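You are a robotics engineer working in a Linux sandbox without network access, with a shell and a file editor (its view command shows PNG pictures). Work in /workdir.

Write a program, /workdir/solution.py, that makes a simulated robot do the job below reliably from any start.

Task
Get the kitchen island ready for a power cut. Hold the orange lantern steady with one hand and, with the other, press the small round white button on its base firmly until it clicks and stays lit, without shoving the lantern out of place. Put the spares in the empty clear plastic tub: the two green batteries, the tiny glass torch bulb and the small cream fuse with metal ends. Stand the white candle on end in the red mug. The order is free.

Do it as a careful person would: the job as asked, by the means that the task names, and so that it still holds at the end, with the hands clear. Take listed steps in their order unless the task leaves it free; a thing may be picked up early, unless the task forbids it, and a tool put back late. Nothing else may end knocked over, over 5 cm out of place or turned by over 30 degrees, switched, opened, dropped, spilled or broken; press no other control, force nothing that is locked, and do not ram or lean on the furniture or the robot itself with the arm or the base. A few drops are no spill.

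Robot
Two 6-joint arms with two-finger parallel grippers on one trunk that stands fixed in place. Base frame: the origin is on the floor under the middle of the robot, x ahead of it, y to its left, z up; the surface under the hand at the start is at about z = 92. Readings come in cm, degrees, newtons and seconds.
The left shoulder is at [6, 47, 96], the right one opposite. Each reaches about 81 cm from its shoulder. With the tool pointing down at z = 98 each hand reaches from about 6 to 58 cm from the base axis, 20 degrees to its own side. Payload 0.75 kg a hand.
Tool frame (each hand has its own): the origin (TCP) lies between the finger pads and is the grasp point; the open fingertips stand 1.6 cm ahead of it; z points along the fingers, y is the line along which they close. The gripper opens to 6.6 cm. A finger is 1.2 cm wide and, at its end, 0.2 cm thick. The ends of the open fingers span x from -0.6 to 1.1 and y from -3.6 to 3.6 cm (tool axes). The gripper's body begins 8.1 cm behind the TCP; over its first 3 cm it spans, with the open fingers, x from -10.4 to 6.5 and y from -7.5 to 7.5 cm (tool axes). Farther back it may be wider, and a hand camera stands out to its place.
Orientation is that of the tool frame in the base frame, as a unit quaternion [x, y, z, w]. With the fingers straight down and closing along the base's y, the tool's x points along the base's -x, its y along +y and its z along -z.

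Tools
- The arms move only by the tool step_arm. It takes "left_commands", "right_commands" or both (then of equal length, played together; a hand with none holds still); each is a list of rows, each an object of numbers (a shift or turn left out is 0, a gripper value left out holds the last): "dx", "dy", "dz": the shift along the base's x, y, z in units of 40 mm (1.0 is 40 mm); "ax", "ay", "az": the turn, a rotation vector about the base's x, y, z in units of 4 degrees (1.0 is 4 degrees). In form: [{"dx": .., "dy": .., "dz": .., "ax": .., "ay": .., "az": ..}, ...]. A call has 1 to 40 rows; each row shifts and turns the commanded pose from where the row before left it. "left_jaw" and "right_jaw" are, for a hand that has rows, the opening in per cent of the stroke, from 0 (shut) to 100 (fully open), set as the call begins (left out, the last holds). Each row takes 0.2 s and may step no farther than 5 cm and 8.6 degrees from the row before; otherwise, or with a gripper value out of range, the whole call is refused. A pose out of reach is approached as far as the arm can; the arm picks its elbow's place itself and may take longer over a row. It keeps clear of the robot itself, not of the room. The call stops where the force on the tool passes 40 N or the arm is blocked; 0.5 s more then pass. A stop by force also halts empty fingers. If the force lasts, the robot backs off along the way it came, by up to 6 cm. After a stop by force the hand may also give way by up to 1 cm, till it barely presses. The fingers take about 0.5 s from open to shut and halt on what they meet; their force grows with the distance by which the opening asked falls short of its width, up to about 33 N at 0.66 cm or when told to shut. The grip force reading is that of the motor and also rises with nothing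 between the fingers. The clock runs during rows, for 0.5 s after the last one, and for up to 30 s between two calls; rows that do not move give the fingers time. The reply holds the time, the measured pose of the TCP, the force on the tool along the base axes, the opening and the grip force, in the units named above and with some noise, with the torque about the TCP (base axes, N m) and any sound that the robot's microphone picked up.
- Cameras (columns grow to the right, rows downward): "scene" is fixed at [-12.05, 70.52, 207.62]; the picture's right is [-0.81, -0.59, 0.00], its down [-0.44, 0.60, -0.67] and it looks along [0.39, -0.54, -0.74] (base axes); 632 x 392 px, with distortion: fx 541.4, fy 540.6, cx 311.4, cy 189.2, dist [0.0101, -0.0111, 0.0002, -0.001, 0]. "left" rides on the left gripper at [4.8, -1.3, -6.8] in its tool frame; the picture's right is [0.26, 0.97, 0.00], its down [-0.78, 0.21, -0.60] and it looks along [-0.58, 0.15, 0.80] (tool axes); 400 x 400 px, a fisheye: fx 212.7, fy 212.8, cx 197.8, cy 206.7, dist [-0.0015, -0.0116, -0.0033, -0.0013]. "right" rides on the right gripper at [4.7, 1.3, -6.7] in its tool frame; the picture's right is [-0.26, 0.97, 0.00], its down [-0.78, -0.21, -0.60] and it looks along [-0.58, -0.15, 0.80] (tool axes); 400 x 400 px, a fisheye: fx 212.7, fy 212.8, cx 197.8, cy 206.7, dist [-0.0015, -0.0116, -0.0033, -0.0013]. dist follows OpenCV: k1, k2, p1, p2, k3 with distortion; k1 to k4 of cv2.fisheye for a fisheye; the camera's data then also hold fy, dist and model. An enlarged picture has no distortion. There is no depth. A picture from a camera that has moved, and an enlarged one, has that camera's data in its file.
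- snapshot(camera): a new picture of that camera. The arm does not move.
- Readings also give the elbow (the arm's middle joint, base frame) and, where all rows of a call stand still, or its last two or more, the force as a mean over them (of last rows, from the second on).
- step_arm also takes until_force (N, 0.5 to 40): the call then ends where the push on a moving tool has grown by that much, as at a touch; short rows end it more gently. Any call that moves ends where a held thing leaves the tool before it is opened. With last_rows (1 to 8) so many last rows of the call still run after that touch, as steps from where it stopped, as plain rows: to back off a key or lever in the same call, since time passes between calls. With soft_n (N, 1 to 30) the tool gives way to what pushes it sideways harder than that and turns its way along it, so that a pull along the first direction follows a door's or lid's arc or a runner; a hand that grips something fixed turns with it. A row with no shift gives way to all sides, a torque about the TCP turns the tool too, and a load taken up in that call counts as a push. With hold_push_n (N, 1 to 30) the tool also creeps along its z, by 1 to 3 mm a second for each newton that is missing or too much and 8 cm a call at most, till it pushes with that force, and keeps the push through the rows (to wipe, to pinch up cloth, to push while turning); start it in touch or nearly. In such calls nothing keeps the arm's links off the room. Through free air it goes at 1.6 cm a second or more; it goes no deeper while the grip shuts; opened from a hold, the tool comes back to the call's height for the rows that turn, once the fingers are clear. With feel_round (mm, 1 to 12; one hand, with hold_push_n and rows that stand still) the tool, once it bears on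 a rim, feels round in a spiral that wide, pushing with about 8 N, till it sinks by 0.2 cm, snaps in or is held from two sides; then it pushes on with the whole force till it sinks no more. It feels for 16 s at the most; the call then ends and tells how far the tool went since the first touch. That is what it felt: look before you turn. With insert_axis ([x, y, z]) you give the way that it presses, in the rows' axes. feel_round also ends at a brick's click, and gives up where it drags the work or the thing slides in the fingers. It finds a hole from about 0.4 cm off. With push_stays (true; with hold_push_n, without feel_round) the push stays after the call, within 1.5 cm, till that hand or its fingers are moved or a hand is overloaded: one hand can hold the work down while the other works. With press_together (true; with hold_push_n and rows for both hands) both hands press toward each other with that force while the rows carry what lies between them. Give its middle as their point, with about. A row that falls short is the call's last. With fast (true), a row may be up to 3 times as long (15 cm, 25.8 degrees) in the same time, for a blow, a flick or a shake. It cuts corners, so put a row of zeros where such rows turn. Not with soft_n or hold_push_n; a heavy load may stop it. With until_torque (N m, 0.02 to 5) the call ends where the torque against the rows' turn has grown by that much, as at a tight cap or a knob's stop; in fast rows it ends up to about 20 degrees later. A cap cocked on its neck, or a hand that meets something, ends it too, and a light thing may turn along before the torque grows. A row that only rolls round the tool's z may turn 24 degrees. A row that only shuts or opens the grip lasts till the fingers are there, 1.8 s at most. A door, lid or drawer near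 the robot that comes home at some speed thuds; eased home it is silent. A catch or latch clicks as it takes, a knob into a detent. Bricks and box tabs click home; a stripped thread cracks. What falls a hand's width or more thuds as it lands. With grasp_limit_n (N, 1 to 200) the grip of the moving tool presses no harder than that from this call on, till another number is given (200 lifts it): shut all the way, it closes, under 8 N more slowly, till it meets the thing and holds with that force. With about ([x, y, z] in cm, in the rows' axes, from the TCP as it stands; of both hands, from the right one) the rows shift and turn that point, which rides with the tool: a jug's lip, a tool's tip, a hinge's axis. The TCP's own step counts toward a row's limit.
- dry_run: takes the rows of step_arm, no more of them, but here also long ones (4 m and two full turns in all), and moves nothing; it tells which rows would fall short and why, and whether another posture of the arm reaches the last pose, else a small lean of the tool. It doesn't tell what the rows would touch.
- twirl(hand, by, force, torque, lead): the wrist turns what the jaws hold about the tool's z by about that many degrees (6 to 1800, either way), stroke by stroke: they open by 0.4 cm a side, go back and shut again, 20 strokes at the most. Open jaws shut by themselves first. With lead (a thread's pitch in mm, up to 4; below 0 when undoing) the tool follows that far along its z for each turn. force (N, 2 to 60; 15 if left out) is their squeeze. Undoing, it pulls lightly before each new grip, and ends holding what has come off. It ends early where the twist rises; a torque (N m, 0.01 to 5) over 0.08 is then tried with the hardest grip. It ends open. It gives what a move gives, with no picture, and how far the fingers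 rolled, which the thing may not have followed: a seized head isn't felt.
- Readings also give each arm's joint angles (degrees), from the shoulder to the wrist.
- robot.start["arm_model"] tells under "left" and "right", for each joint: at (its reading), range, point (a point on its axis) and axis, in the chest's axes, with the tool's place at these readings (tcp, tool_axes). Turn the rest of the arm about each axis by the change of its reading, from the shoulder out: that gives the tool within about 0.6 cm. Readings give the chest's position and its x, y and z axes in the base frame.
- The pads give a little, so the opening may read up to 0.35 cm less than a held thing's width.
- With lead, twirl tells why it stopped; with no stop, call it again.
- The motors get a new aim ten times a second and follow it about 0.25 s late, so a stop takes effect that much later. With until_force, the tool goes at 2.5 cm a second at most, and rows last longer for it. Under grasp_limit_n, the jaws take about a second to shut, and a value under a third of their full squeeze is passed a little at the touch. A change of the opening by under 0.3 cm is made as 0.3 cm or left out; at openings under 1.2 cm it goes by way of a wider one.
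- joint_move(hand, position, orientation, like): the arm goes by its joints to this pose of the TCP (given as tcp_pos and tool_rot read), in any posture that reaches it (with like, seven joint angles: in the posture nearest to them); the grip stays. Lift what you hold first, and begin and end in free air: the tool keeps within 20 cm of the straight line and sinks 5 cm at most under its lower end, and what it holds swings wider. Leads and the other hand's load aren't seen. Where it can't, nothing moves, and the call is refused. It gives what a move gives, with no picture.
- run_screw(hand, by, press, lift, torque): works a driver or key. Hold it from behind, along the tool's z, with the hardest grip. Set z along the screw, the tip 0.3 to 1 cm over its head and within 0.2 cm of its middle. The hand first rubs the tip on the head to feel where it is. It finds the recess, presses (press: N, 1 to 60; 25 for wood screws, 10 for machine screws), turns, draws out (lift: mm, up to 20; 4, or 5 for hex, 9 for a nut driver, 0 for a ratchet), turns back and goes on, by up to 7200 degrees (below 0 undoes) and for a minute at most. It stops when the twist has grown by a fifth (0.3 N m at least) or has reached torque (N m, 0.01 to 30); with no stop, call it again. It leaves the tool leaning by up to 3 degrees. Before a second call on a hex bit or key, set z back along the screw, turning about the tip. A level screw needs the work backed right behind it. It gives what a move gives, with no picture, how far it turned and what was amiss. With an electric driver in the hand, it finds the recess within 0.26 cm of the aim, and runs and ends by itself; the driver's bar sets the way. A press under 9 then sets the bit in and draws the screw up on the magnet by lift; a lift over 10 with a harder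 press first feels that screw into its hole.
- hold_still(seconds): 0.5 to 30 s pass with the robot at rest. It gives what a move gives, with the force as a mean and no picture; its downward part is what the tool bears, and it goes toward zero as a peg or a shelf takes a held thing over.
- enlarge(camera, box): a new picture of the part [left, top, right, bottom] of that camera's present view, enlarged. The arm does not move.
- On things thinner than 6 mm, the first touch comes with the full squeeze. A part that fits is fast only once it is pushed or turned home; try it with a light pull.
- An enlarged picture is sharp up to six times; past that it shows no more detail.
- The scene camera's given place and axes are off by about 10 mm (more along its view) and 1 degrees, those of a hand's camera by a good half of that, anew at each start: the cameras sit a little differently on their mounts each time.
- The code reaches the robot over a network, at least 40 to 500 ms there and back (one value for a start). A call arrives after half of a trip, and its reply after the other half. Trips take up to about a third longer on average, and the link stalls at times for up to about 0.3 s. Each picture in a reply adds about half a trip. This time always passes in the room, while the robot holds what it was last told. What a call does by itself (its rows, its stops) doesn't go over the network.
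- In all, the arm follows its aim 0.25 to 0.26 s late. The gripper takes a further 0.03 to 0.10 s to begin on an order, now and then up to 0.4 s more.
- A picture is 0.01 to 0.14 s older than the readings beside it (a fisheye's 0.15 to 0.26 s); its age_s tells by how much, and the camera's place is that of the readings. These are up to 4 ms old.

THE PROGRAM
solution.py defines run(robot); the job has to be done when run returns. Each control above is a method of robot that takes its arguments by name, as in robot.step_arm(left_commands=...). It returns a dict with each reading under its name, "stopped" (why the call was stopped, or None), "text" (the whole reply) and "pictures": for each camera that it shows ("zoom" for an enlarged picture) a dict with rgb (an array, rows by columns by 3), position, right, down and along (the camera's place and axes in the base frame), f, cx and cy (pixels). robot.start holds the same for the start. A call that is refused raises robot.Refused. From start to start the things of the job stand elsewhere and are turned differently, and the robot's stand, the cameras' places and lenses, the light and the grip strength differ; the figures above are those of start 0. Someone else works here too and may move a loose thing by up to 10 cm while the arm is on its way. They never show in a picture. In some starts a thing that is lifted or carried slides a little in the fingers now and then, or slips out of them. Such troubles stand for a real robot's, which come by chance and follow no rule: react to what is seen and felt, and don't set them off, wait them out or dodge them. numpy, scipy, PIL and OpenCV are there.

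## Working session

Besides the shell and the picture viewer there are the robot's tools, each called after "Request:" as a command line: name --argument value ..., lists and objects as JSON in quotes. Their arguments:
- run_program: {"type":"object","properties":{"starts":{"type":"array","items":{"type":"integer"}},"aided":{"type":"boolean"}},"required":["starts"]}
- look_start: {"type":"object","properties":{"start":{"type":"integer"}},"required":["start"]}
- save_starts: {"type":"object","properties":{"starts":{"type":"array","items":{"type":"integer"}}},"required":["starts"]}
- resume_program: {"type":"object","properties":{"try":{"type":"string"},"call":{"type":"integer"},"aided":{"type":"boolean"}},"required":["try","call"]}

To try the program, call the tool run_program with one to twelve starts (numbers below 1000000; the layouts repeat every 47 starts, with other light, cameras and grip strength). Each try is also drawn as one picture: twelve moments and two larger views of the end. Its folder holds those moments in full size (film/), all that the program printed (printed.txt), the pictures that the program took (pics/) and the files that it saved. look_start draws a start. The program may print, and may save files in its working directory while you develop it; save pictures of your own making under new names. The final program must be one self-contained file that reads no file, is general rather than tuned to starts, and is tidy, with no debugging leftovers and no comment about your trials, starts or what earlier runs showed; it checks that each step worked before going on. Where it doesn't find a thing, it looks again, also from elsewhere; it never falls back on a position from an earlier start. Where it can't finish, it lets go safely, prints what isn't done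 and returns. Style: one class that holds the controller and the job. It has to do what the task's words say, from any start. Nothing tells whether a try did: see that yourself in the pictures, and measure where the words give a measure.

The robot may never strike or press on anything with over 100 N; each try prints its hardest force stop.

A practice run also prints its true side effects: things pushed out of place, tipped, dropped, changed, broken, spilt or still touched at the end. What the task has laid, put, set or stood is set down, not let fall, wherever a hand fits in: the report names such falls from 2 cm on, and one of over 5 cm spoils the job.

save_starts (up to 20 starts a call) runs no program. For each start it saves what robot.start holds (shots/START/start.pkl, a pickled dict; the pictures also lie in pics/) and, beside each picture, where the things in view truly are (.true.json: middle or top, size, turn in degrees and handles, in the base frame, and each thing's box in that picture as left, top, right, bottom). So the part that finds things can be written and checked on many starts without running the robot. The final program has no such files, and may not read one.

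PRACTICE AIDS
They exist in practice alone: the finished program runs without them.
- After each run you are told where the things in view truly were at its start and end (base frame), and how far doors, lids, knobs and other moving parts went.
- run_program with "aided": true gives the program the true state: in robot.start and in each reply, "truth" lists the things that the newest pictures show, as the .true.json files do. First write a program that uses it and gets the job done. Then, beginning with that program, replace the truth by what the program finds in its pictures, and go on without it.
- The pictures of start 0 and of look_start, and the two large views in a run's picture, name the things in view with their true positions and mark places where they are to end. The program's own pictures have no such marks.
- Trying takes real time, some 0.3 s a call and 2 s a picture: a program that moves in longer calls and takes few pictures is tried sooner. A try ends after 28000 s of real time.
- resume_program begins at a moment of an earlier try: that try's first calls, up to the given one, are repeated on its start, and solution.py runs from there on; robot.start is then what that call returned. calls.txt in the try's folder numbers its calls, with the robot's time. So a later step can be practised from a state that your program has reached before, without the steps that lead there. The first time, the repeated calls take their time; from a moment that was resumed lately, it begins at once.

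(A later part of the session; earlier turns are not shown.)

```bash
cd /workdir; cat src/00_head.py src/10_geom.py src/20_views.py
```

```text
"""Gets the kitchen island ready for a power cut.

The scene camera's pictures are joined into a chart of the worktop's grain.
Each hand picture is matched to that chart, which tells where the hand truly
is. Things are found by fitting simple solids to their colours and edges, and
every move is planned against those solids.

Lengths are in cm, angles in degrees and forces in N, all in the base frame.
"""
from types import SimpleNamespace

import cv2
import numpy as np
from scipy.optimize import least_squares
from scipy.spatial.transform import Rotation

TOP = 92.0                              # height of the worktop
UP = np.array([0.0, 0.0, 1.0])
DOWN = np.diag([-1.0, 1.0, -1.0])       # the tool, pointing straight down
CELL = 0.12                             # size of a cell of the chart
CHART_LOW = np.array([20.0, -80.0])
CHART_SHAPE = (600, 1320)
WORK_LOW, WORK_HIGH = np.array([28.0, -62.0]), np.array([74.0, 60.0])
FREE_DEPTH = 28.0                       # of the worktop's front strip, which holds only the job's things

STROKE = 6.6                            # full opening of a gripper
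TIP = np.array([0.25, 0.0, 1.6])        # middle of the fingertips, tool frame
TIP_HALF_WIDTH = 0.5
JOINT_SPREAD = np.array([1.5, 1.0, 1.0, 4.0, 1.5, 2.0])    # likely errors of the joints' readings
STIFFNESS = np.array([6.0, 2.6, 7.0, 1.2, 0.9, 0.4])       # of the joints, N m a degree
JOINT_WEIGHTS = np.array([2.0, 1.5, 1.2, 0.5, 0.7, 0.3])   # how much each joint's turn sweeps
POSE_SPREAD = np.array([0.2, 0.2, 0.2, 0.5, 0.5, 0.5])     # likely errors of the pose once those are known

BAR = 26.2                              # height of the lantern's handle
BUTTON = np.array([0.0, -6.6, 4.5])     # middle of the button's face, lantern frame
TUB_STRAIGHT, TUB_CORNER, TUB_HEIGHT = 3.7, 2.2, 7.0
TUB_FLOOR, MUG_FLOOR = 0.4, 0.6
RELIEF = 6.0                            # share of the lantern's weight that a hand takes up to move it


class Setback(Exception):
    """A step did not work and may be tried afresh."""


# ---------------------------------------------------------------- geometry

def unit(v):
    v = np.asarray(v, float)
    return v / (np.linalg.norm(v, axis=-1, keepdims=True) + 1e-12)


def length(v):
    return np.sqrt(np.einsum("...i,...i", v, v))


def turn(vector):
    """The rotation matrix of a rotation vector."""
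    return Rotation.from_rotvec(vector, degrees=True).as_matrix()


def turn_between(start, end):
    """The rotation vector that takes one orientation to another."""
    return Rotation.from_matrix(end @ np.swapaxes(start, -1, -2)).as_rotvec(degrees=True)


def about(axis, angle):
    """Rotation matrices about the x (0), y (1) or z (2) axis."""
    angle = np.radians(angle)
    i, j = (axis + 1) % 3, (axis + 2) % 3
    matrix = np.zeros(np.shape(angle) + (3, 3))
    matrix[..., axis, axis] = 1
    matrix[..., i, i] = matrix[..., j, j] = np.cos(angle)
    matrix[..., j, i] = np.sin(angle)
    matrix[..., i, j] = -np.sin(angle)
    return matrix


def heading(angle):
    return about(2, angle)[..., 0]


def bearing(v):
    return np.degrees(np.arctan2(v[..., 1], v[..., 0]))


def wrap(angle):
    return (angle + 180) % 360 - 180


def frame(z, y):
    """Tool orientations that point along z and close as nearly as may be along y."""
    z = unit(z)
    x = unit(np.cross(y, z))
    return np.stack(np.broadcast_arrays(x, np.cross(z, x), z), axis=-1)


def at_height(point, height):
    return np.array([point[0], point[1], TOP + height])


def among(options, index):
    """Some or one of a set of options, whose properties are arrays."""
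    return SimpleNamespace(**{name: values[index] for name, values in vars(options).items()})


def cheapest(plans):
    """The cheapest of some plans, or None if none is possible."""
    return min((plan for plan in plans if plan and np.isfinite(plan.cost)), key=lambda plan: plan.cost, default=None)


def ring(centre, axis, radius, count=24):
    a = unit(np.cross(axis, UP if abs(unit(axis)[2]) < 0.9 else [1.0, 0, 0]))
    b = np.cross(unit(axis), a)
    angle = np.linspace(0, 2 * np.pi, count, endpoint=False)[:, None]
    return centre + radius * (a * np.cos(angle) + b * np.sin(angle))


# -------------------------------------------------------------- kinematics

def make_arm(name, start):
    """An arm's dimensions and state. Mirrored joints are given a common sense."""
    model = start["arm_model"][name]
    joints = [i for i, (low, high) in enumerate(model["range"]) if high > low]
    points, axes = np.array(model["point"])[joints], np.array(model["axis"])[joints]
    shoulder, elbow, wrist, tcp = points[1], points[2], points[4], np.array(model["tcp"])
    sense = np.ones(6)
    sense[[0, 3, 5]] = np.sign([axes[0] @ UP, axes[3] @ (wrist - elbow), axes[5] @ (tcp - wrist)])
    q = np.array(model["at"])[joints] * sense
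    lean = np.degrees(np.arctan2((elbow - shoulder) @ heading(q[0]), (elbow - shoulder)[2]))
    limits = np.sort(np.array(model["range"])[joints] * sense[:, None], axis=1)
    return SimpleNamespace(
        name=name, joints=joints, sense=sense, low=limits[:, 0], high=limits[:, 1],
        shoulder=shoulder + start["chest position"], crook=lean - q[1],
        links=length([elbow - shoulder, wrist - elbow, tcp - wrist]),
        way=np.ones(6), friction=np.full(6, 0.8), aim=None, burden=np.zeros(3),
        offsets=np.zeros(6), slip=np.zeros(6), fixes=[], lens=None, lens_axes=None, lens_error=np.zeros(3),
        opening=STROKE, held=None, way_out=None)


def chain(arm, q):
    """Elbow, wrist and TCP positions, and the forearm's and the tool's orientations."""
    q = np.asarray(q, float)
    swing = about(2, q[..., 0])
    elbow = arm.shoulder + arm.links[0] * (swing @ about(1, q[..., 1] + arm.crook))[..., 2]
    forearm = swing @ about(1, q[..., 1] + q[..., 2]) @ about(2, q[..., 3])
    wrist = elbow + arm.links[1] * forearm[..., 2]
    tool = forearm @ about(1, q[..., 4]) @ about(2, q[..., 5])
    return elbow, wrist, wrist + arm.links[2] * tool[..., 2], forearm, tool


def forward(arm, q):
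    _, _, tcp, _, tool = chain(arm, q)
    return tcp, tool


def inverse(arm, tcp, tool, branch):
    """Joint angles for tool poses; branch is the sign of the wrist's bend."""
    upper, lower, hand = arm.links
    reach = tcp - hand * tool[..., 2] - arm.shoulder
    span = length(reach)
    bend = np.arccos(np.clip((span ** 2 - upper ** 2 - lower ** 2) / (2 * upper * lower), -1, 1))
    lean = np.arccos(reach[..., 2] / span) - np.arctan2(lower * np.sin(bend), upper + lower * np.cos(bend))
    swing, lean, bend = bearing(reach), np.degrees(lean), np.degrees(bend)
    rest = np.swapaxes(about(2, swing) @ about(1, lean + bend), -1, -2) @ tool
    roll = np.arctan2(branch * rest[..., 1, 2], branch * rest[..., 0, 2])
    pitch = branch * np.arccos(np.clip(rest[..., 2, 2], -1, 1))
    spin = np.arctan2(branch * rest[..., 2, 1], -branch * rest[..., 2, 0])
    return np.stack([swing, lean - arm.crook, bend + arm.crook, *np.degrees([roll, pitch, spin])], axis=-1)


def comfort(arm, q):
    """Degrees to the nearest joint limit or singular posture; negative if there is none to spare."""
    motor = q - arm.offsets
    limits = np.minimum(motor - arm.low - 4, arm.high - 4 - motor).min(axis=-1)
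    elbow = np.minimum(q[..., 2] - arm.crook - 27, 150 - q[..., 2])
    return np.minimum(limits, np.minimum(elbow, np.abs(q[..., 4]) - 11))


def effort(start, end):
    """A small cost for going from one posture to another, most for bending the wrist the other way."""
    return np.abs(end - start) @ [1, 1, 1, 1, 1, 0.6] / 100 + (start[..., 4] * end[..., 4] < 0)


def joint_torques(arm, q, force):
    """The torques (N m) with which the fingertips exert a force."""
    elbow, wrist, tcp, forearm, tool = chain(arm, q)
    across = about(2, q[0])[:, 1]
    axes = np.array([UP, across, across, forearm[:, 2], forearm[:, 1], tool[:, 2]])
    levers = tcp + tool @ TIP - np.array([arm.shoulder, arm.shoulder, elbow, wrist, wrist, wrist])
    return np.cross(axes, levers) @ force / 100


def trail(arm, q, way):
    """How far the aim has to lead each joint that moves forward (way 1) or backward (-1)."""
    reach = length((chain(arm, q)[1] - arm.shoulder)[:2])
    sag = np.array([0, 0.3 + 0.018 * reach, 0.3, 0, 0.1, 0])
    return way * arm.friction * [0.2, 0.14 + 0.018 * reach, 0.45, 0.3, 0.3, 0.3] - sag


# -------------------------------------------------------------- collisions

def hand_spheres(arm, opening):
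    """Spheres (x, y, z, radius) in the tool frame that cover the hand."""
    side = 1 if arm.shoulder[1] < 0 else -1
    spheres = [(0, 0, -20, 4.0), (0, 0, -15.5, 3.8), (-1, 0, -11.5, 3.3), (-5, 0, -11.3, 2.2),
               (-8.2, 0, -11, 3.2), (5.2, 1.45 * side, -7.6, 1.4), (3.3, 1.45 * side, -8.1, 0.8)]
    spheres += [(x, y, -8.5, 1.45) for x in (-1.2, 1.2) for y in np.linspace(-6.4, 6.4, 7)]
    for back, radius in ((0.15, 0.15), (0.7, 0.26), (1.4, 0.4), (2.3, 0.58), (3.5, 0.82), (5.0, 1.12), (7.0, 1.3)):
        spread = min(TIP_HALF_WIDTH + 0.35 * back, 2.8) - radius
        middle = TIP[0] * max(0.0, 1 - back / 7)
        spheres += [(middle + x, sign * (opening / 2 + radius), TIP[2] - back, radius)
                    for x in (-spread, 0, spread) for sign in (-1, 1)]
    return np.array(spheres, float)


def arm_spheres(arm, q, opening, load=None):
    """Centres and radii of the spheres that cover an arm, its hand and the load, given as spheres in the tool frame."""
    elbow, wrist, tcp, _, tool = chain(arm, q)
    local = hand_spheres(arm, opening)
    if load is not None:
        local = np.vstack([local, load])
    hand = tcp[..., None, :] + local[:, :3] @ np.swapaxes(tool, -1, -2)
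    links = [arm.shoulder + (elbow - arm.shoulder) * t for t in (0.6, 0.8, 1.0)]
    links += [elbow + (wrist - elbow) * t for t in (0.17, 0.33, 0.5, 0.67, 0.83)]
    centres = np.concatenate([np.stack(links, axis=-2), hand], axis=-2)
    return centres, np.r_[np.full(len(links), 3.8), local[:, 3]]


def box_distance(a, b):
    """Signed distance from a rectangle, given how far a point lies beyond each pair of sides."""
    return np.hypot(np.maximum(a, 0), np.maximum(b, 0)) + np.minimum(np.maximum(a, b), 0)


def cylinder(start, end, radius):
    """A cylinder with flat ends, as a distance function."""
    axis, middle, half = unit(end - start), (start + end) / 2, length(end - start) / 2

    def distance(p):
        along = (p - middle) @ axis
        return box_distance(length(p - middle - along[..., None] * axis) - radius, np.abs(along) - half)
    return distance


def rod(start, end, radius):
    """A rod with round ends, as a distance function."""
    def distance(p):
        along = np.clip(np.sum((p - start) * (end - start), axis=-1) / (length(end - start) ** 2 + 1e-9), 0, 1)
        return length(p - start - along[..., None] * (end - start)) - radius
    return distance


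MAST = rod(np.array([-3.0, 0, TOP]), np.array([-3.0, 0, 200]), 9.0)


def worktop(p):
    return p[..., 2] - TOP


def eased(solid, point, radius=3.0):
    """A solid that gives way round a point where the fingertips are meant to come close."""
    return lambda p: solid(p) + radius / 2 * np.exp(-(length(p - point) / radius) ** 4)


def clearance(centres, radii, solids):
    """The least gap between sets of spheres and any of the solids."""
    gap = np.full(centres.shape[:-2], 8.0)
    for solid in solids:
        if centres.size and solid(centres[..., ::9, :]).min() < 22:
            gap = np.minimum(gap, (solid(centres) - radii).min(axis=-1))
    return gap


def arm_solids(arm, q):
    """An arm at rest, as solids for the other one to avoid."""
    elbow, wrist, tcp, _, tool = chain(arm, q)
    half = arm.opening / 2 + 1
    rods = [((0, 0, -20), (0, 0, -11.5), 4.0), ((-3, 0, -11), (-8.2, 0, -11), 3.2),
            ((0, -6, -8.5), (0, 6, -8.5), 2.7), ((0, 0, -8), (5.2, 0, -7.6), 2.9),
            ((0, -half, -4.5), (0, half, -4.5), 3.0), ((0, -half, 0.3), (0, half, 0.3), 1.4)]
    return ([rod(arm.shoulder, elbow, 4.5), rod(elbow, wrist, 4.0)]
            + [rod(tcp + tool @ start, tcp + tool @ end, radius) for start, end, radius in rods])


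def own_gap(arm, q, centres, radii):
    """The gap between a hand, with its load, and the links of its own arm."""
    elbow, wrist = (point[..., None, :] for point in chain(arm, q)[:2])
    links = [rod(elbow, wrist, 2.8), rod(arm.shoulder, elbow, 4.0), rod(arm.shoulder - 12 * UP, arm.shoulder, 9.0)]
    return clearance(centres[..., 11:, :], radii[11:], links)


# ------------------------------------------------------- cameras and chart

def make_view(picture):
    """A picture with its camera; seen marks the pixels that show the room."""
    rgb = picture["rgb"]
    return SimpleNamespace(
        rgb=rgb, seen=np.ones(rgb.shape[:2], np.uint8), cues={}, white=None,
        position=np.array(picture["position"], float),
        axes=Rotation.from_matrix(np.stack([picture[a] for a in ("right", "down", "along")], 1)).as_matrix(),
        focal=np.array([picture["f"], picture.get("fy", picture["f"])]),
        centre=np.array([picture["cx"], picture["cy"]]),
        model=picture.get("model"), dist=picture.get("dist"))


def posed(view, position, axes):
    """The view with its camera at another pose."""
    return SimpleNamespace(**{**vars(view), "position": position, "axes": axes})


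def moved(view, change):
    """The view with its camera shifted and turned."""
    return posed(view, view.position + change[:3], turn(change[3:]) @ view.axes)


def project(view, points):
    """The pixels at which a view shows some points."""
    x, y, z = np.moveaxis((points - view.position) @ view.axes, -1, 0)
    k = view.dist
    if view.model == "fisheye":
        off = np.hypot(x, y) + 1e-9
        angle = np.minimum(np.arctan2(off, z), 1.5)
        a2 = angle ** 2
        scale = angle * (1 + a2 * (k[0] + a2 * (k[1] + a2 * (k[2] + a2 * k[3])))) / off
        x, y = x * scale, y * scale
    else:
        x, y = x / np.maximum(z, 0.1), y / np.maximum(z, 0.1)
        if view.model == "radial":
            r2 = np.minimum(x * x + y * y, 2)
            scale = 1 + r2 * (k[0] + r2 * (k[1] + r2 * k[4]))
            x, y = (x * scale + 2 * k[2] * x * y + k[3] * (r2 + 2 * x * x),
                    y * scale + k[2] * (r2 + 2 * y * y) + 2 * k[3] * x * y)
    return view.centre + view.focal * np.stack([x, y], axis=-1)


def sample(image, pixels):
    """An image's values at some pixels; zero outside it."""
    count = pixels.size // 2
    grid = np.resize(np.clip(pixels, -9, 9999).astype(np.float32), (count // 256 + 1, 256, 2))
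    values = cv2.remap(image.astype(np.float32, copy=False), grid, None, cv2.INTER_LINEAR)
    return values.reshape((-1,) + image.shape[2:])[:count].reshape(pixels.shape[:-1] + image.shape[2:])


def blur(image, sigma):
    return cv2.GaussianBlur(image.astype(np.float32, copy=False), (0, 0), sigma)


def masked_blur(image, mask, sigma):
    return blur(image * mask, sigma) / (blur(mask, sigma) + 1e-3)


def grow(mask, radius):
    """A mask widened by some pixels, or narrowed if the radius is negative."""
    kernel = cv2.getStructuringElement(cv2.MORPH_ELLIPSE, (2 * abs(radius) + 1,) * 2)
    return (cv2.dilate if radius > 0 else cv2.erode)(mask.astype(np.uint8), kernel)


def paint(canvas, pixels, value):
    """Fills the convex outline of some pixels."""
    hull = cv2.convexHull(np.round(np.clip(pixels, -3000, 3000) * 16).astype(np.int32))
    cv2.fillConvexPoly(canvas, hull, value, cv2.LINE_8, 4)


def finger_outline(side, opening):
    """Points along the edges of one finger, in the tool frame."""
    back = np.linspace(0, 7.5, 16)
    spread = np.minimum(TIP_HALF_WIDTH + 0.36 * back, 2.9)
    middle = TIP[0] * (1 - back / 7.5)
    faces = (0.05 * back, np.minimum(0.15 + 0.43 * back, 2.7))
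    return np.vstack([np.stack([middle + edge * spread, side * (opening / 2 + face), TIP[2] - back], 1)
                      for edge in (-1, 1) for face in faces])


def plane_grid(low, shape, height=0.0, cell=CELL):
    x, y = np.meshgrid(*(low[i] + cell * np.arange(shape[i]) for i in (0, 1)), indexing="ij")
    return np.stack([x, y, np.full_like(x, TOP + height)], axis=-1)


def footprint(view, slope=2.2):
    """The window of the chart that a view shows well, its points, pixels and valid cells."""
    coarse = plane_grid(CHART_LOW, np.array(CHART_SHAPE) // 12, cell=12 * CELL)

    def shown(points):
        pixels, ray = project(view, points), points - view.position
        return pixels, (sample(view.seen, pixels) > 0.99) & (length(ray[..., :2]) < -slope * ray[..., 2])

    cells = 12 * np.argwhere(shown(coarse)[1])
    if len(cells) < 8:
        return None
    low, high = np.maximum(cells.min(0) - 12, 0), np.minimum(cells.max(0) + 12, CHART_SHAPE)
    points = plane_grid(CHART_LOW + CELL * low, high - low)
    return (slice(low[0], high[0]), slice(low[1], high[1])), points, *shown(points)


def worktop_colour(view):
    """The colour of the worktop in a view: the commonest bright, greyish one on its plane."""
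    points = plane_grid(WORK_LOW, (WORK_HIGH - WORK_LOW).astype(int) * 2, cell=0.5)
    pixels = project(view, points)
    colours = sample(view.rgb, pixels)[sample(view.seen, pixels) > 0.99]
    if len(colours) < 200:
        colours = view.rgb[view.seen > 0].astype(float)
    level = colours.mean(1)
    grey = np.ptp(colours, axis=1) < 0.33 * level + 1
    if grey.sum() < 50:
        return np.full(3, 170.0)
    return np.median(colours[grey & (level > 0.72 * np.percentile(level[grey], 85))], axis=0)


def tones(view):
    """Per pixel and relative to the worktop: log brightness, log red/green and log green/blue."""
    if "tones" not in view.cues:
        logs = np.log((view.rgb + np.float32(6)) / (view.white + 6).astype(np.float32))
        view.cues["tones"] = np.stack([np.log(np.exp(logs).mean(2)), logs[..., 0] - logs[..., 1],
                                       logs[..., 1] - logs[..., 2]], axis=-1)
    return view.cues["tones"]


def grain(view):
    """The worktop's grain as seen from above: window, points, pixels, pattern and valid cells."""
    found = footprint(view)
    if found is None:
        return None
    window, points, pixels, valid = found
    tone = sample(tones(view), pixels)
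    soft = blur(tone, 1.5)
    valid = grow(valid & (soft[..., 0] > -0.85) & (length(soft[..., 1:]) < 0.17), -2).astype(np.float32)
    detail = masked_blur(tone[..., 0], valid, 1.2) - masked_blur(tone[..., 0], valid, 5)
    strength = np.sqrt(masked_blur(detail ** 2, valid, 12) + 5e-5)
    return window, points, pixels, np.clip(detail / strength, -2, 2) * valid, valid


def match_grain(chart, view, search, half):
    """Finds patches of a view in the chart. Gives where they seem to lie, where they do, and their number."""
    found = grain(view)
    if found is None:
        return np.zeros((0, 3)), np.zeros((0, 3)), 0
    window, points, _, pattern, valid = found
    padded = cv2.copyMakeBorder(chart, *[search + half] * 4, cv2.BORDER_CONSTANT, value=0)
    usable = cv2.blur(valid * (chart[window] != 0), (2 * half,) * 2, borderType=cv2.BORDER_CONSTANT) > 0.65
    usable[:half], usable[-half:], usable[:, :half], usable[:, -half:] = False, False, False, False
    stride = int(np.clip(np.sqrt(usable.sum() / 220), half // 2, 40))
    tried = stride * np.argwhere(usable[::stride, ::stride])
    seems, lies = [], []
    for i, j in tried:
        patch = pattern[i - half:i + half, j - half:j + half]
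        row, col, size = i + window[0].start, j + window[1].start, 2 * (search + half)
        fit = cv2.matchTemplate(padded[row:row + size, col:col + size], patch, cv2.TM_CCORR)
        a, b = np.unravel_index(fit.argmax(), fit.shape)
        if 0 < min(a, b) and max(a, b) < 2 * search and fit[a, b] > 0.3 * np.sum(patch ** 2):
            fine = [(low - high) / (2 * (low - 2 * peak + high) - 1e-9)
                    for low, peak, high in (fit[a - 1:a + 2, b], fit[a, b - 1:b + 2])]
            seems.append(points[i, j])
            lies.append(points[i, j] + CELL * np.array([a - search + fine[0], b - search + fine[1], 0]))
    return np.array(seems), np.array(lies), len(tried)


def register(chart, view, doubt):
    """Corrects a hand camera's pose by the chart, or gives None if the match is poor.

    doubt is how many times the usual error the pose may be off.
    """
    change, spread = np.zeros(6), doubt * np.array([0.5, 0.5, 0.5, 1.0, 1.0, 1.0])
    for search, half, tolerance in ((int(20 * doubt), 18, 0.2 + 0.1 * doubt), (9, 13, 0.2), (4, 13, 0.15)):
        guess = moved(view, change)
        seems, lies, tried = match_grain(chart, guess, search, half)
        if len(seems) < 10:
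            return None
        agree = cv2.findHomography(seems[:, :2], lies[:, :2], cv2.RANSAC, tolerance, maxIters=6000)[1].ravel() > 0
        if agree.sum() < 10:
            return None
        points, pixels = lies[agree], project(guess, seems[agree])
        change = least_squares(lambda c: np.r_[(project(moved(view, c), points) - pixels).ravel() / 1.5, c / spread],
                               change, loss="soft_l1", f_scale=0.5).x
    fixed = moved(view, change)
    misfit = np.median(length(project(fixed, points) - pixels))
    if len(points) < max(14, 0.45 * tried) or misfit > 1.5 or np.abs(change / spread).max() > 5:
        return None
    fixed.points, fixed.pixels = points, pixels
    return fixed


def finger_corners(opening):
    """The corners of both fingertips that face the hand camera, in the tool frame."""
    return np.array([TIP + [TIP_HALF_WIDTH, side * (opening / 2 + 0.1), 0] for side in (-1, 1)])


def camera_offset(views, opening):
    """How far a hand camera sits from its given place, judged by where it sees the open fingertips.

    The views are given in the tool frame. Only the fingers are dark in all of them.
    """
    level = np.max([tones(view)[..., 0] for view in views], axis=0)
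    level = cv2.resize(np.exp(np.minimum(level, 0)), None, fx=4, fy=4, interpolation=cv2.INTER_CUBIC)
    view, corners, found = views[0], finger_corners(opening), []
    blobs = cv2.connectedComponents(grow(grow(level < 0.55, -3), 3))[1]
    for side, corner in zip((-1, 1), corners):
        expected = project(view, corner)
        edges = unit(project(view, corner + np.array([[-1, 0, 0], [0.36, 0.43 * side, -1]])) - expected)
        rows, cols = np.nonzero(blobs)
        pixels = (np.stack([cols, rows], 1) - 1.5) / 4
        labels = blobs[rows, cols]
        body = length(pixels - project(view, corner + [0, 0.9 * side, -2.5])) < 45
        if not body.any():
            return None
        pixels = pixels[(labels == np.bincount(labels[body]).argmax()) & (length(pixels - expected) < 60)]
        if not len(pixels):
            return None
        ahead = pixels @ -unit(edges.sum(0))
        found.append(pixels[ahead > ahead.max() - 0.3].mean(0))
    fit = least_squares(lambda shift: (project(view, corners - shift) - found).ravel(), np.zeros(3))
    return fit.x if np.abs(fit.fun).max() < 3.5 and length(fit.x) < 4 else None


def front_edge(view):
    """The x of the worktop's edge that faces the robot, beyond which the darker floor shows."""
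    points = plane_grid([CHART_LOW[0], -50], (170, 400), cell=0.25)
    pixels = project(view, points)
    levels, seen = np.exp(sample(tones(view), pixels)[..., 0]), sample(view.seen, pixels) > 0.99
    profile = [np.percentile(row[shown], 65) if shown.sum() > 20 else 0 for row, shown in zip(levels, seen)]
    return points[np.argmin(np.cumsum(np.minimum(profile, 1) - 0.76)), 0, 0]


def spaced(low, high, size):
    """Where to begin pieces of a size so that they cover a range and overlap a little."""
    count = max(1, int(np.ceil((high - low - 0.06 * size) / (0.94 * size))))
    return np.linspace(low, high - size, count) if count > 1 else [(low + high - size) / 2]


def mosaic(tiles, whole):
    """Joins enlargements of one camera, evening out their exposure by its whole picture."""
    focal = tiles[0].focal
    corners = np.array([(corner - tile.centre) / tile.focal * focal for tile in tiles
                        for corner in (np.zeros(2), np.array(tile.rgb.shape[1::-1]))])
    centre, size = -corners.min(0), tuple(np.ptp(corners, axis=0).astype(int).tolist())
    total, weight = np.zeros(size[::-1] + (3,), np.float32), np.zeros(size[::-1], np.float32)
    for tile in tiles:
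        rows, cols = tile.rgb.shape[:2]
        pixels = np.stack(np.meshgrid(np.arange(8, cols, 8), np.arange(8, rows, 8)), axis=-1).astype(float)
        rays = np.dstack([(pixels - tile.centre) / tile.focal, np.ones(pixels.shape[:2])]) @ tile.axes.T
        own, wanted = sample(blur(tile.rgb, 2), pixels), sample(whole.rgb, project(whole, tile.position + 100 * rays))
        usable = (own.min(2) > 40) & (own.max(2) < 245) & (wanted.min(2) > 40)
        gain = np.median(wanted[usable] / own[usable], axis=0) if usable.sum() > 20 else np.ones(3)
        scale = focal / tile.focal
        warp = np.c_[np.diag(scale), centre - scale * tile.centre]
        inside = np.minimum.outer(np.minimum(np.arange(rows), np.arange(rows)[::-1]),
                                  np.minimum(np.arange(cols), np.arange(cols)[::-1]))
        share = cv2.warpAffine(np.clip(inside - 2, 0, 20).astype(np.float32), warp, size)
        evened = (tile.rgb * gain).astype(np.float32)
        total += share[..., None] * cv2.warpAffine(evened, warp, size, flags=cv2.INTER_CUBIC)
        weight += share
    return SimpleNamespace(**{**vars(tiles[0]), "centre": centre, "seen": (weight > 0).astype(np.uint8),
                              "rgb": np.clip(total / np.maximum(weight, 1e-6)[..., None], 0, None)})
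```

```bash
cd /workdir; cat src/30_things.py src/40_ctrl.py
```

```text
# ------------------------------------------------------------------ things

# Each kind of thing as cylinders (from, to, radius) in its own frame, whose origin is on the worktop.
SHAPES = {
    "lantern": [((0, 0, 0), (0, 0, 11.2), 6.0), ((0, 0, 19.4), (0, 0, 20.6), 5.4), ((0, 0, 11), (0, 0, 21.3), 4.4),
                ((0, 0, 21), (0, 0, 22.1), 2.2), ((-4.6, 0, BAR), (4.6, 0, BAR), 0.55),
                ((-4.1, 0, 21), (-4.1, 0, BAR), 0.55), ((4.1, 0, 21), (4.1, 0, BAR), 0.55),
                ((7, 0, 2), (7, 0, 8.5), 0.9), ((7.4, 0, 2.6), (10.9, 0, 2.6), 1.05)],
    "mug": [((0, 0, 0), (0, 0, 9), 3.9), ((5.6, 0, 1.5), (5.6, 0, 8.2), 2.2)],
    "tub": [((0, 0, 0), (0, 0, TUB_HEIGHT), TUB_STRAIGHT + TUB_CORNER)],
    "battery": [((0, 0, 0), (0, 0, 6), 1.7)],
    "lying battery": [((-3, 0, 1.7), (3, 0, 1.7), 1.7)],
    "fuse": [((-2.5, 0, 0.7), (2.5, 0, 0.7), 0.7)],
    "bulb": [((-1.4, 0, 0.6), (1.4, 0, 0.6), 0.6)],
    "candle": [((-8, 0, 1.05), (8, 0, 1.05), 1.05)],
    "standing candle": [((0, 0, 0), (0, 0, 17.5), 1.5)],
}

# How each kind is gripped: its width, the opening on the way to it and the force.
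GRIPS = {"lantern": (1.0, 3.8, 200), "battery": (3.4, 5.6, 200), "lying battery": (3.4, 5.2, 200),
         "fuse": (1.4, 2.8, 20), "bulb": (1.1, 2.5, 7), "candle": (2.1, 3.6, 200)}

SMALL, TALL = ("fuse", "bulb"), ("lantern", "mug", "tub", "battery")


def make_thing(kind, centre, yaw=0.0, score=0.0):
    """A thing is home once it is where the job wants it. Its credit is how many poor close views are overlooked."""
    return SimpleNamespace(kind=kind, centre=np.array(centre, float), yaw=float(yaw), score=score, home=False, credit=0)


def container_for(thing):
    return "mug" if thing.kind.endswith("candle") else "tub"


def worktop_before(arm):
    """The part of the worktop that an arm reaches easily, as a target for setting things down."""
    return make_thing("worktop", arm.shoulder)


def on(thing, points):
    """Points of a thing's own frame, in the base frame."""
    return thing.centre + np.asarray(points, float) @ about(2, thing.yaw).T


def tub_walls(tub):
    def distance(p):
        x, y, z = np.moveaxis((p - tub.centre) @ about(2, tub.yaw), -1, 0)
        side = box_distance(np.abs(x) - TUB_STRAIGHT, np.abs(y) - TUB_STRAIGHT) - TUB_CORNER + 0.05 * (TUB_HEIGHT - z)
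        return box_distance(np.abs(side) - 0.15, z - TUB_HEIGHT)
    return distance


def thing_solids(thing):
    if thing.kind == "tub":
        return [tub_walls(thing)]
    return [cylinder(*on(thing, [start, end]), radius) for start, end, radius in SHAPES[thing.kind]]


def thing_spheres(kind):
    """Centres, in its own frame, and radii of spheres that fill a kind of thing."""
    centres, radii = [], []
    for start, end, radius in SHAPES[kind]:
        start, end = np.array([start, end], float)
        inset = unit(end - start) * min(0.6 * radius, length(end - start) / 2)
        count = int(length(end - start) / radius / 1.5) + 1 + (length(end - start) > 2 * radius)
        centres += list(np.linspace(start + inset, end - inset, count))
        radii += [radius] * count
    return np.array(centres), np.array(radii)


def room_for(kind, origins, facings, solids):
    """The gap that a kind of thing leaves to some solids at each of some poses."""
    centres, radii = thing_spheres(kind)
    return clearance(origins[..., None, :] + centres @ np.swapaxes(facings, -1, -2), radii, solids)


def back_of_worktop(edge):
    """Where glasses and dishes stand, and the tall machines behind them, as one solid."""
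    def distance(p):
        before, height = edge + FREE_DEPTH - p[..., 0], p[..., 2] - TOP
        return np.minimum(box_distance(before, height - 10), box_distance(before + 14, height - 45))
    return distance


def grasps(kind, random, count, lifting=True):
    """Random grasps in a thing's own frame: the TCPs, the tool's orientations and what each costs.

    A lantern that is not to be lifted may also be held by either upright of its handle.
    """
    def drawn(limit):
        return random.uniform(-limit, limit, count)

    tools = DOWN @ about(2, 180 * random.integers(0, 2, count))
    if kind == "battery":
        tools, heights = about(2, drawn(180)) @ about(1, drawn(55)) @ tools, 5.0 + drawn(0.4)
        points, depths = heights[:, None] * UP, np.full(count, 1.0)
        costs = 1.5 * np.abs(tools[:, 2, 0]) + 2 * (heights - 4.6) ** 2
    elif kind == "lantern":
        tools = about(0, drawn(100)) @ about(1, drawn(75)) @ tools
        over_weight = 0.8 - 0.85 * tools[:, 0, 2]       # the crank's side is heavier, and the pads bear near their tips
        points = np.c_[over_weight, np.zeros(count), np.full(count, BAR)]
        side = random.integers(-1, 2, count) * (not lifting)
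        points = np.where(side[:, None], np.c_[4.1 * side, np.zeros(count), BAR - 2.6 + drawn(0.3)], points)
        tools = about(1, 90 * side) @ tools
        depths, costs = np.full(count, 1.3), 1.5 * np.abs(tools[:, 2, 1]) + 1.5 * np.abs(side)
    else:
        radius, daring = SHAPES[kind][0][2], np.abs(drawn(1))
        askew = daring * drawn(32) * (kind in SMALL)        # the fingers turn a small thing square as they shut
        tools = about(2, askew) @ about(0, daring * drawn(36)) @ about(1, drawn(56)) @ tools
        points = np.c_[(kind == "candle") * (4.5 + drawn(1.2)), np.zeros(count), np.full(count, radius)]
        lean, roll = np.abs(tools[:, 2, :2]).T
        depths = np.minimum((radius - 0.1 - (radius + 0.3) * roll - TIP_HALF_WIDTH * lean) / -tools[:, 2, 2], 1.2)
        costs = lean + 4 * roll + 60 * roll ** 2 + (askew / 9) ** 2
    return points + depths[:, None] * tools[..., 2] - tools @ TIP, tools, costs


def swivelled(grasp, changes):
    """The TCPs and orientations of a grasp once the thing has turned by an angle between the pads and shifted."""
    pads, tools = TIP - [0, 0, 0.9], grasp.tool @ about(1, changes[..., 0])
    return grasp.tcp + grasp.tool @ pads - tools @ pads + changes[..., 1:], tools


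def presses(lantern, random, count):
    """Random poses of a shut hand with its tip on the button: the TCPs, the orientations and what each costs."""
    inward = heading(lantern.yaw + 90)
    tools = frame(inward + random.normal(0, 0.7, (count, 3)), random.normal(size=(count, 3)))
    push = inward @ tools
    tip_first = (push[:, 2] > 0.15 + np.abs(push[:, :2]) @ [0.36, 0.43]) & (tools[:, 2, 2] < 0)
    costs = 5 * (1 - push[:, 2]) + 6 * np.maximum(-push[:, 0], 0)
    return on(lantern, BUTTON) - touch_points(tools, inward), tools, np.where(tip_first, costs, np.inf)


def touch_points(tools, way):
    """From the TCP to where a shut hand first touches what it moves toward."""
    leading = TIP + [TIP_HALF_WIDTH, 0.15, 0] * np.clip(2 * way @ tools, -1, 1)
    return np.einsum("...ij,...j", tools, leading)


# ----------------------------------------------------------------- the job

class PowerCutJob:
    """Drives both arms, keeps track of the things and does the job."""

    def __init__(self, robot):
        self.robot, self.reply = robot, robot.start
        self.random = np.random.default_rng(0)
        self.arms = [make_arm(name, robot.start) for name in ("left", "right")]
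        for arm in self.arms:
            camera, (tcp, tool) = make_view(robot.start["pictures"][arm.name]), self.read_pose(arm)
            arm.lens, arm.lens_axes = (camera.position - tcp) @ tool, tool.T @ camera.axes
        self.scene_error = np.zeros(6)
        self.chart = np.zeros(CHART_SHAPE, np.float32)
        self.edge = WORK_LOW[0]
        self.things, self.last_seen, self.vain_searches, self.let_go = [], {}, [], None
        self.lantern_place, self.misses, self.clicked = None, 0, False

    # -- readings

    def call(self, control, **arguments):
        """Uses one of the robot's controls and keeps its readings. A click at the held lantern is its button's."""
        reply = getattr(self.robot, control)(**arguments)
        if "left_tcp_pos" in reply:
            self.reply = reply
        if "click" in str(reply.get("heard")) and any(map(self.holds_lantern, self.arms)):
            self.clicked = True
        return reply

    def other(self, arm):
        return self.arms[arm is self.arms[0]]

    def holds_lantern(self, arm):
        return arm.held is not None and arm.held.thing.kind == "lantern"

    def width(self, arm):
        return self.reply[f"{arm.name}_width"]

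    def read_pose(self, arm):
        return (np.array(self.reply[f"{arm.name}_tcp_pos"]),
                Rotation.from_quat(self.reply[f"{arm.name}_tool_rot"]).as_matrix())

    def read_joints(self, arm, pose=None):
        """The motors' angles, refined by the tool's pose, which reads more finely."""
        q = np.array(self.reply[f"{arm.name}_joint angles"])[arm.joints] * arm.sense
        fine = inverse(arm, *(pose or self.read_pose(arm)), np.sign(q[4]))
        return fine if np.abs(fine - q).max() < 1.0 else q

    def joints(self, arm):
        return self.read_joints(arm) + arm.offsets

    def pose(self, arm, q=None):
        """The best estimate of the tool's true pose."""
        tcp, tool = forward(arm, self.joints(arm) if q is None else q)
        return tcp + arm.slip[:3], turn(arm.slip[3:]) @ tool

    def solve(self, arm, tcp, tool, branch):
        return inverse(arm, tcp - arm.slip[:3], turn(-arm.slip[3:]) @ tool, branch)

    # -- moving

    def send(self, arm, aims, rest=1, **options):
        """Leads the aim through some joint angles, the first of which it is at."""
        tcp, tool = forward(arm, np.array(aims))
        steps = np.hstack([np.diff(tcp, axis=0), turn_between(tool[:-1], tool[1:])]) if len(aims) > 1 else []
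        rows = []
        for step in steps:
            parts = int(max(length(step[:3]) / 4.8, length(step[3:]) / 8.3)) + 1
            rows += [dict(zip(("dx", "dy", "dz", "ax", "ay", "az"), (step / 4 / parts).tolist()))] * parts
        rows += [{"dx": 0.0}] * rest
        for first in range(0, len(rows), 40):
            reply = self.call("step_arm", **{f"{arm.name}_commands": rows[first:first + 40]}, **options)
            if reply["stopped"]:
                for each in self.arms:      # a stop puts the aims where the arms are
                    each.burden, each.way = np.zeros(3), np.zeros(6)
                    each.aim = self.aim_for(each, self.joints(each))
                raise Setback(f"the {arm.name} arm was stopped: {reply['stopped']}")
        return reply

    def aim_for(self, arm, q):
        """The aim that brings the soft joints to a posture, against their friction and the arm's burden."""
        return q - arm.offsets + trail(arm, q, arm.way) + joint_torques(arm, q, arm.burden) / STIFFNESS

    def drive(self, arm, path, pace=2.8, **options):
        """Follows a path of joint angles through free air at some cm a row."""
        last = turned = self.joints(arm)
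        aims = [self.aim_for(arm, last)]
        for goal in path:
            tcp, tool = forward(arm, np.linspace(last, goal, 9))
            extent = max(length(np.diff(tcp, axis=0)).sum(), length(turn_between(tool[:-1], tool[1:])).sum() / 2.4,
                         np.abs(goal - last).max() / 2.8)
            for q in np.linspace(last, goal, int(extent / pace) + 2)[1:]:
                clear = np.abs(q - turned) > 0.08
                arm.way, turned = np.where(clear, np.sign(q - turned), arm.way), np.where(clear, q, turned)
                aims.append(self.aim_for(arm, q))
            last = goal
        self.send(arm, aims, **options)
        arm.aim = self.aim_for(arm, self.joints(arm))

    def calibrate_friction(self, arm):
        """Rocks all joints a little and sets the leads by the motion that is lost on turning back."""
        middle, lost = self.joints(arm), []
        for way in (1, -1, 1):
            goal = middle + way * np.array([1.2, -1.8, 2.0, 2.0, 2.0, 2.0])
            self.drive(arm, [goal], pace=0.7)
            lost.append((goal - self.joints(arm)) / (trail(arm, middle, arm.way) - trail(arm, middle, -arm.way)))
        arm.friction = np.clip(0.9 * arm.friction * (1 + np.mean(lost[1:], axis=0)), 0.2, 1.6)

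    def shift_aim(self, arm, aim):
        """Moves an arm's aim, whether or not the joints can follow."""
        aims, arm.aim = np.linspace(arm.aim, aim, 4), aim
        return self.send(arm, aims, rest=2)

    def bear(self, arm, force, q):
        """Makes the fingertips exert a force on what they touch at a posture, or less if the strain reads high."""
        change = joint_torques(arm, q, force - arm.burden)
        arm.way = np.where(np.abs(change) > 0.02, np.sign(change), arm.way)
        for arm.burden in np.linspace(arm.burden, force, 2 + int(length(force - arm.burden) / 5) * force.any())[1:]:
            if length(self.shift_aim(arm, self.aim_for(arm, q))[f"{arm.name}_mean force"]) > 24:
                break

    def line(self, arm, q, tcp, tool, count=None):
        """Joint angles along the straight way from a posture to a tool pose."""
        start, facing = self.pose(arm, q)
        swing = turn_between(facing, tool)
        count = count or int(max(length(tcp - start), length(swing) / 3)) + 1
        share = np.linspace(0, 1, count + 1)[1:, None]
        return self.solve(arm, start + share * (tcp - start), turn(share * swing) @ facing, np.sign(q[4]))

    def glide(self, arm, tcp, tool, within=0.4, pace=1.0):
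        """Moves the tool straight to a pose, leg by leg, and corrects what the soft joints leave over."""
        owed = np.zeros(6)
        for _ in range(len(self.line(arm, self.joints(arm), tcp, tool)) // 3 + 3):
            here = self.joints(arm)
            path = self.line(arm, here, tcp, tool)[:4]
            if np.abs(np.diff(np.vstack([here, path]), axis=0)).max() > 25:
                raise Setback(f"the {arm.name} arm cannot move straight there")
            self.drive(arm, path, pace)
            (reached, facing), owed = self.pose(arm), owed + path[-1] - self.joints(arm)
            if length(reached - self.pose(arm, self.joints(arm) + owed)[0]) > 1.8:
                self.send(arm, [arm.aim + owed, arm.aim])
                raise Setback(f"something is in the {arm.name} hand's way")
            if length(reached - tcp) < within and length(turn_between(facing, tool)) < 8 * within:
                break

    def withdraw(self, arm):
        """Takes a hand back out the way it went in, at the second try if need be."""
        way_out, arm.way_out = arm.way_out, None
        if way_out:
            try:
                self.glide(arm, *way_out, within=0.8)
            except Setback:
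                self.glide(arm, *way_out, within=0.8)

    def set_jaw(self, arm, opening, force=200):
        """Opens or shuts a gripper and gives the width it comes to."""
        self.send(arm, [self.joints(arm)], rest=6 if force < 200 else 3, grasp_limit_n=force,
                  **{f"{arm.name}_jaw": float(np.clip(100 * opening / STROKE, 0, 100))})
        arm.opening = self.width(arm)
        return arm.opening

    # -- planning

    def solids(self, arm, without=()):
        """All that an arm has to keep clear of, but for the worktop. A lost thing may be anywhere round its place."""
        other = self.other(arm)
        lost = [cylinder(spot, spot + 9 * UP, 15) for kind, spot in self.last_seen.items()
                if kind in TALL and self.missing(kind) and kind not in self.vain_searches]
        return arm_solids(other, self.joints(other)) + [MAST] + self.standing(without) + lost

    def standing(self, without=()):
        """The solids that stand on the worktop."""
        back = back_of_worktop(self.edge)
        for thing in self.things:
            if thing.kind != "lantern" and thing.centre[0] > self.edge + FREE_DEPTH - 5:
                back = eased(back, thing.centre + 4 * UP, 6)
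        return [back] + [solid for thing in self.besides(without) for solid in thing_solids(thing)]

    def besides(self, without):
        return [thing for thing in self.things if not any(thing is left_out for left_out in without)]

    def gaps(self, arm, q, solids, opening=None):
        """The gaps that postures leave to each of the solids, to the worktop and to the arm itself.

        The hand counts as it is, or as empty if an opening is given. Its fingertips may near the worktop.
        """
        load = arm.held.spheres if arm.held and opening is None else None
        centres, radii = arm_spheres(arm, q, arm.opening if opening is None else opening, load)
        surface = eased(worktop, forward(arm, q)[0][..., None, :])
        return np.array([clearance(centres, radii, [solid]) for solid in solids + [surface]]
                        + [own_gap(arm, q, centres, radii) + 1.5])

    def gap(self, arm, q, solids, opening=None):
        return self.gaps(arm, q, solids, opening).min(0)

    def route(self, arm, goal, margin=2.5):
        """A clear path of straight legs in joint space, or None. Near its ends it may be as tight as they are."""
        start, solids = self.joints(arm), self.solids(arm)
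        ends = np.array([start, goal])
        end_tcps, end_gaps = forward(arm, ends)[0], self.gaps(arm, ends, solids)

        def clear(a, b):
            q = np.linspace(a, b, int(np.abs(b - a).max() / 2.5) + 3)
            tcp = forward(arm, q)[0]
            away = length(tcp[:, None] - end_tcps)
            allowed = np.minimum(margin, (end_gaps[:, None] - 0.3 + 0.12 * away).min(2))
            needed = np.maximum(allowed.min(0), np.minimum(allowed, 0.8))
            inward = np.minimum(self.edge + 4 if arm.held else 10, (end_tcps[:, 0] - 2 + 0.1 * away).min(1))
            upward = np.minimum(TOP + 11, (end_tcps[:, 2] - 1.5 + 0.15 * away).min(1))
            return ((tcp[:, 0] > inward) & (tcp[:, 2] > upward)).all() and (self.gaps(arm, q, solids) > needed).all()

        def apart(a, b):
            return length(JOINT_WEIGHTS * (a - b))

        def link(paths, via):
            nearest = sorted(paths[1:], key=lambda path: apart(path[-1], via))[:2]
            return next((path + [via] for path in paths[:1] + nearest if clear(path[-1], via)), None)

        if clear(start, goal):
            return [goal]
        outward, homeward = [[start]], [[goal]]
        for spread in (12, 25, 8, 45):
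            share = np.clip(self.random.uniform(-0.2, 1.2, (500, 1)), 0, 1)
            vias = start + share * (goal - start) + self.random.normal(0, spread, (500, 6)) / JOINT_WEIGHTS
            vias = vias[comfort(arm, vias) > 0]
            vias = vias[self.gap(arm, vias, solids) > margin]
            for via in vias[np.argsort(apart(vias, start) + apart(vias, goal))][:50]:
                out, back = link(outward, via), link(homeward, via)
                if out and back:
                    return out[1:] + back[-2::-1]
                outward, homeward = outward + [out] * bool(out), homeward + [back] * bool(back)
        return None

    def travel(self, arm, goal, path=None):
        """Moves an arm to a posture by a clear way."""
        path = path or self.route(arm, goal)
        if path is None:
            raise Setback(f"the {arm.name} arm has no clear way")
        self.drive(arm, path)
        if np.abs(self.joints(arm) - goal).max() > 8:
            motor = goal - arm.offsets
            tcp, tool = forward(arm, motor)
            self.call("joint_move", hand=arm.name, position=tcp.tolist(),
                      orientation=Rotation.from_matrix(tool).as_quat().tolist(),
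                      like=np.insert(motor * arm.sense, 2, 0).tolist())

    def postures(self, arm, tcp, tool):
        """For each tool pose, the more comfortable of the wrist's two postures, and its comfort."""
        both = np.array([self.solve(arm, tcp, tool, branch) for branch in (1, -1)])
        ease = comfort(arm, both)
        bent_down = (ease[0] > 3) & (np.abs(both[0, ..., 3]) < 125) | (ease[0] >= ease[1])
        return np.where(bent_down[..., None], both[0], both[1]), np.where(bent_down, ease[0], ease[1])

    def reach_costs(self, arm, tcp, tool, back, strength=0.0):
        """The postures on the straight way to tool poses from a little back, and what their joint angles cost.

        With strength, a bent elbow is worth more: a stretched arm cannot tell force from friction.
        """
        q = self.postures(arm, tcp, tool)[0]
        way = np.array([q] + [self.solve(arm, tcp + share * back, tool, np.sign(q[:, 4])) for share in (0.2, 0.55, 1)])
        ease = np.where(np.abs(np.diff(way, axis=0)).max((0, 2)) < 25, comfort(arm, way).min(0), -1)
        costs = 1.5 * np.exp(-np.abs(ease) / 5) + strength * np.exp((40 - q[:, 2]) / 12) + 0.5 * (q[:, 4] < 0)
        return way, np.where(ease > 0, costs, np.inf)

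    def with_gaps(self, arm, way, costs, solids, opening, most=1500):
        """Adds what the closeness of the solids costs. Only some of the cheaper ways are checked and stay in."""
        tried = np.argsort(costs + 2 * self.random.gumbel(size=len(costs)))[:min(most, np.isfinite(costs).sum())]
        gap = np.zeros(len(costs))
        gap[tried] = np.inf
        for q in way:
            tried = tried[gap[tried] > 0.25]
            gap[tried] = np.minimum(gap[tried], self.gap(arm, q[tried], solids, opening))
        return np.where(gap > 0.25, costs + 5 * np.exp(-np.abs(gap) / 0.7), np.inf)

    def rest_posture(self, arm):
        """The folded posture that hides least of the worktop from the scene camera."""
        swings = np.sign(arm.shoulder[1]) * np.arange(-15, 91, 15)
        postures = np.array([[swing, -35, 95, 0, 100, 0] for swing in swings], float)
        camera = self.robot.start["pictures"]["scene"]["position"]
        rays = unit(plane_grid(WORK_LOW, (WORK_HIGH - WORK_LOW).astype(int) // 4, cell=4).reshape(-1, 3) - camera)
        centres, radii = arm_spheres(arm, postures, STROKE)
        miss = length(np.cross((centres - camera)[:, :, None], rays)) - radii[:, None]
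        return postures[np.argmin((miss < 2).any(1).sum(1) + np.abs(swings) / 15)]

    def park(self, arm):
        """Folds an arm away, unless it holds something."""
        goal = self.rest_posture(arm)
        if not arm.held and np.abs(self.joints(arm) - goal).max() > 12:
            self.travel(arm, goal)
```

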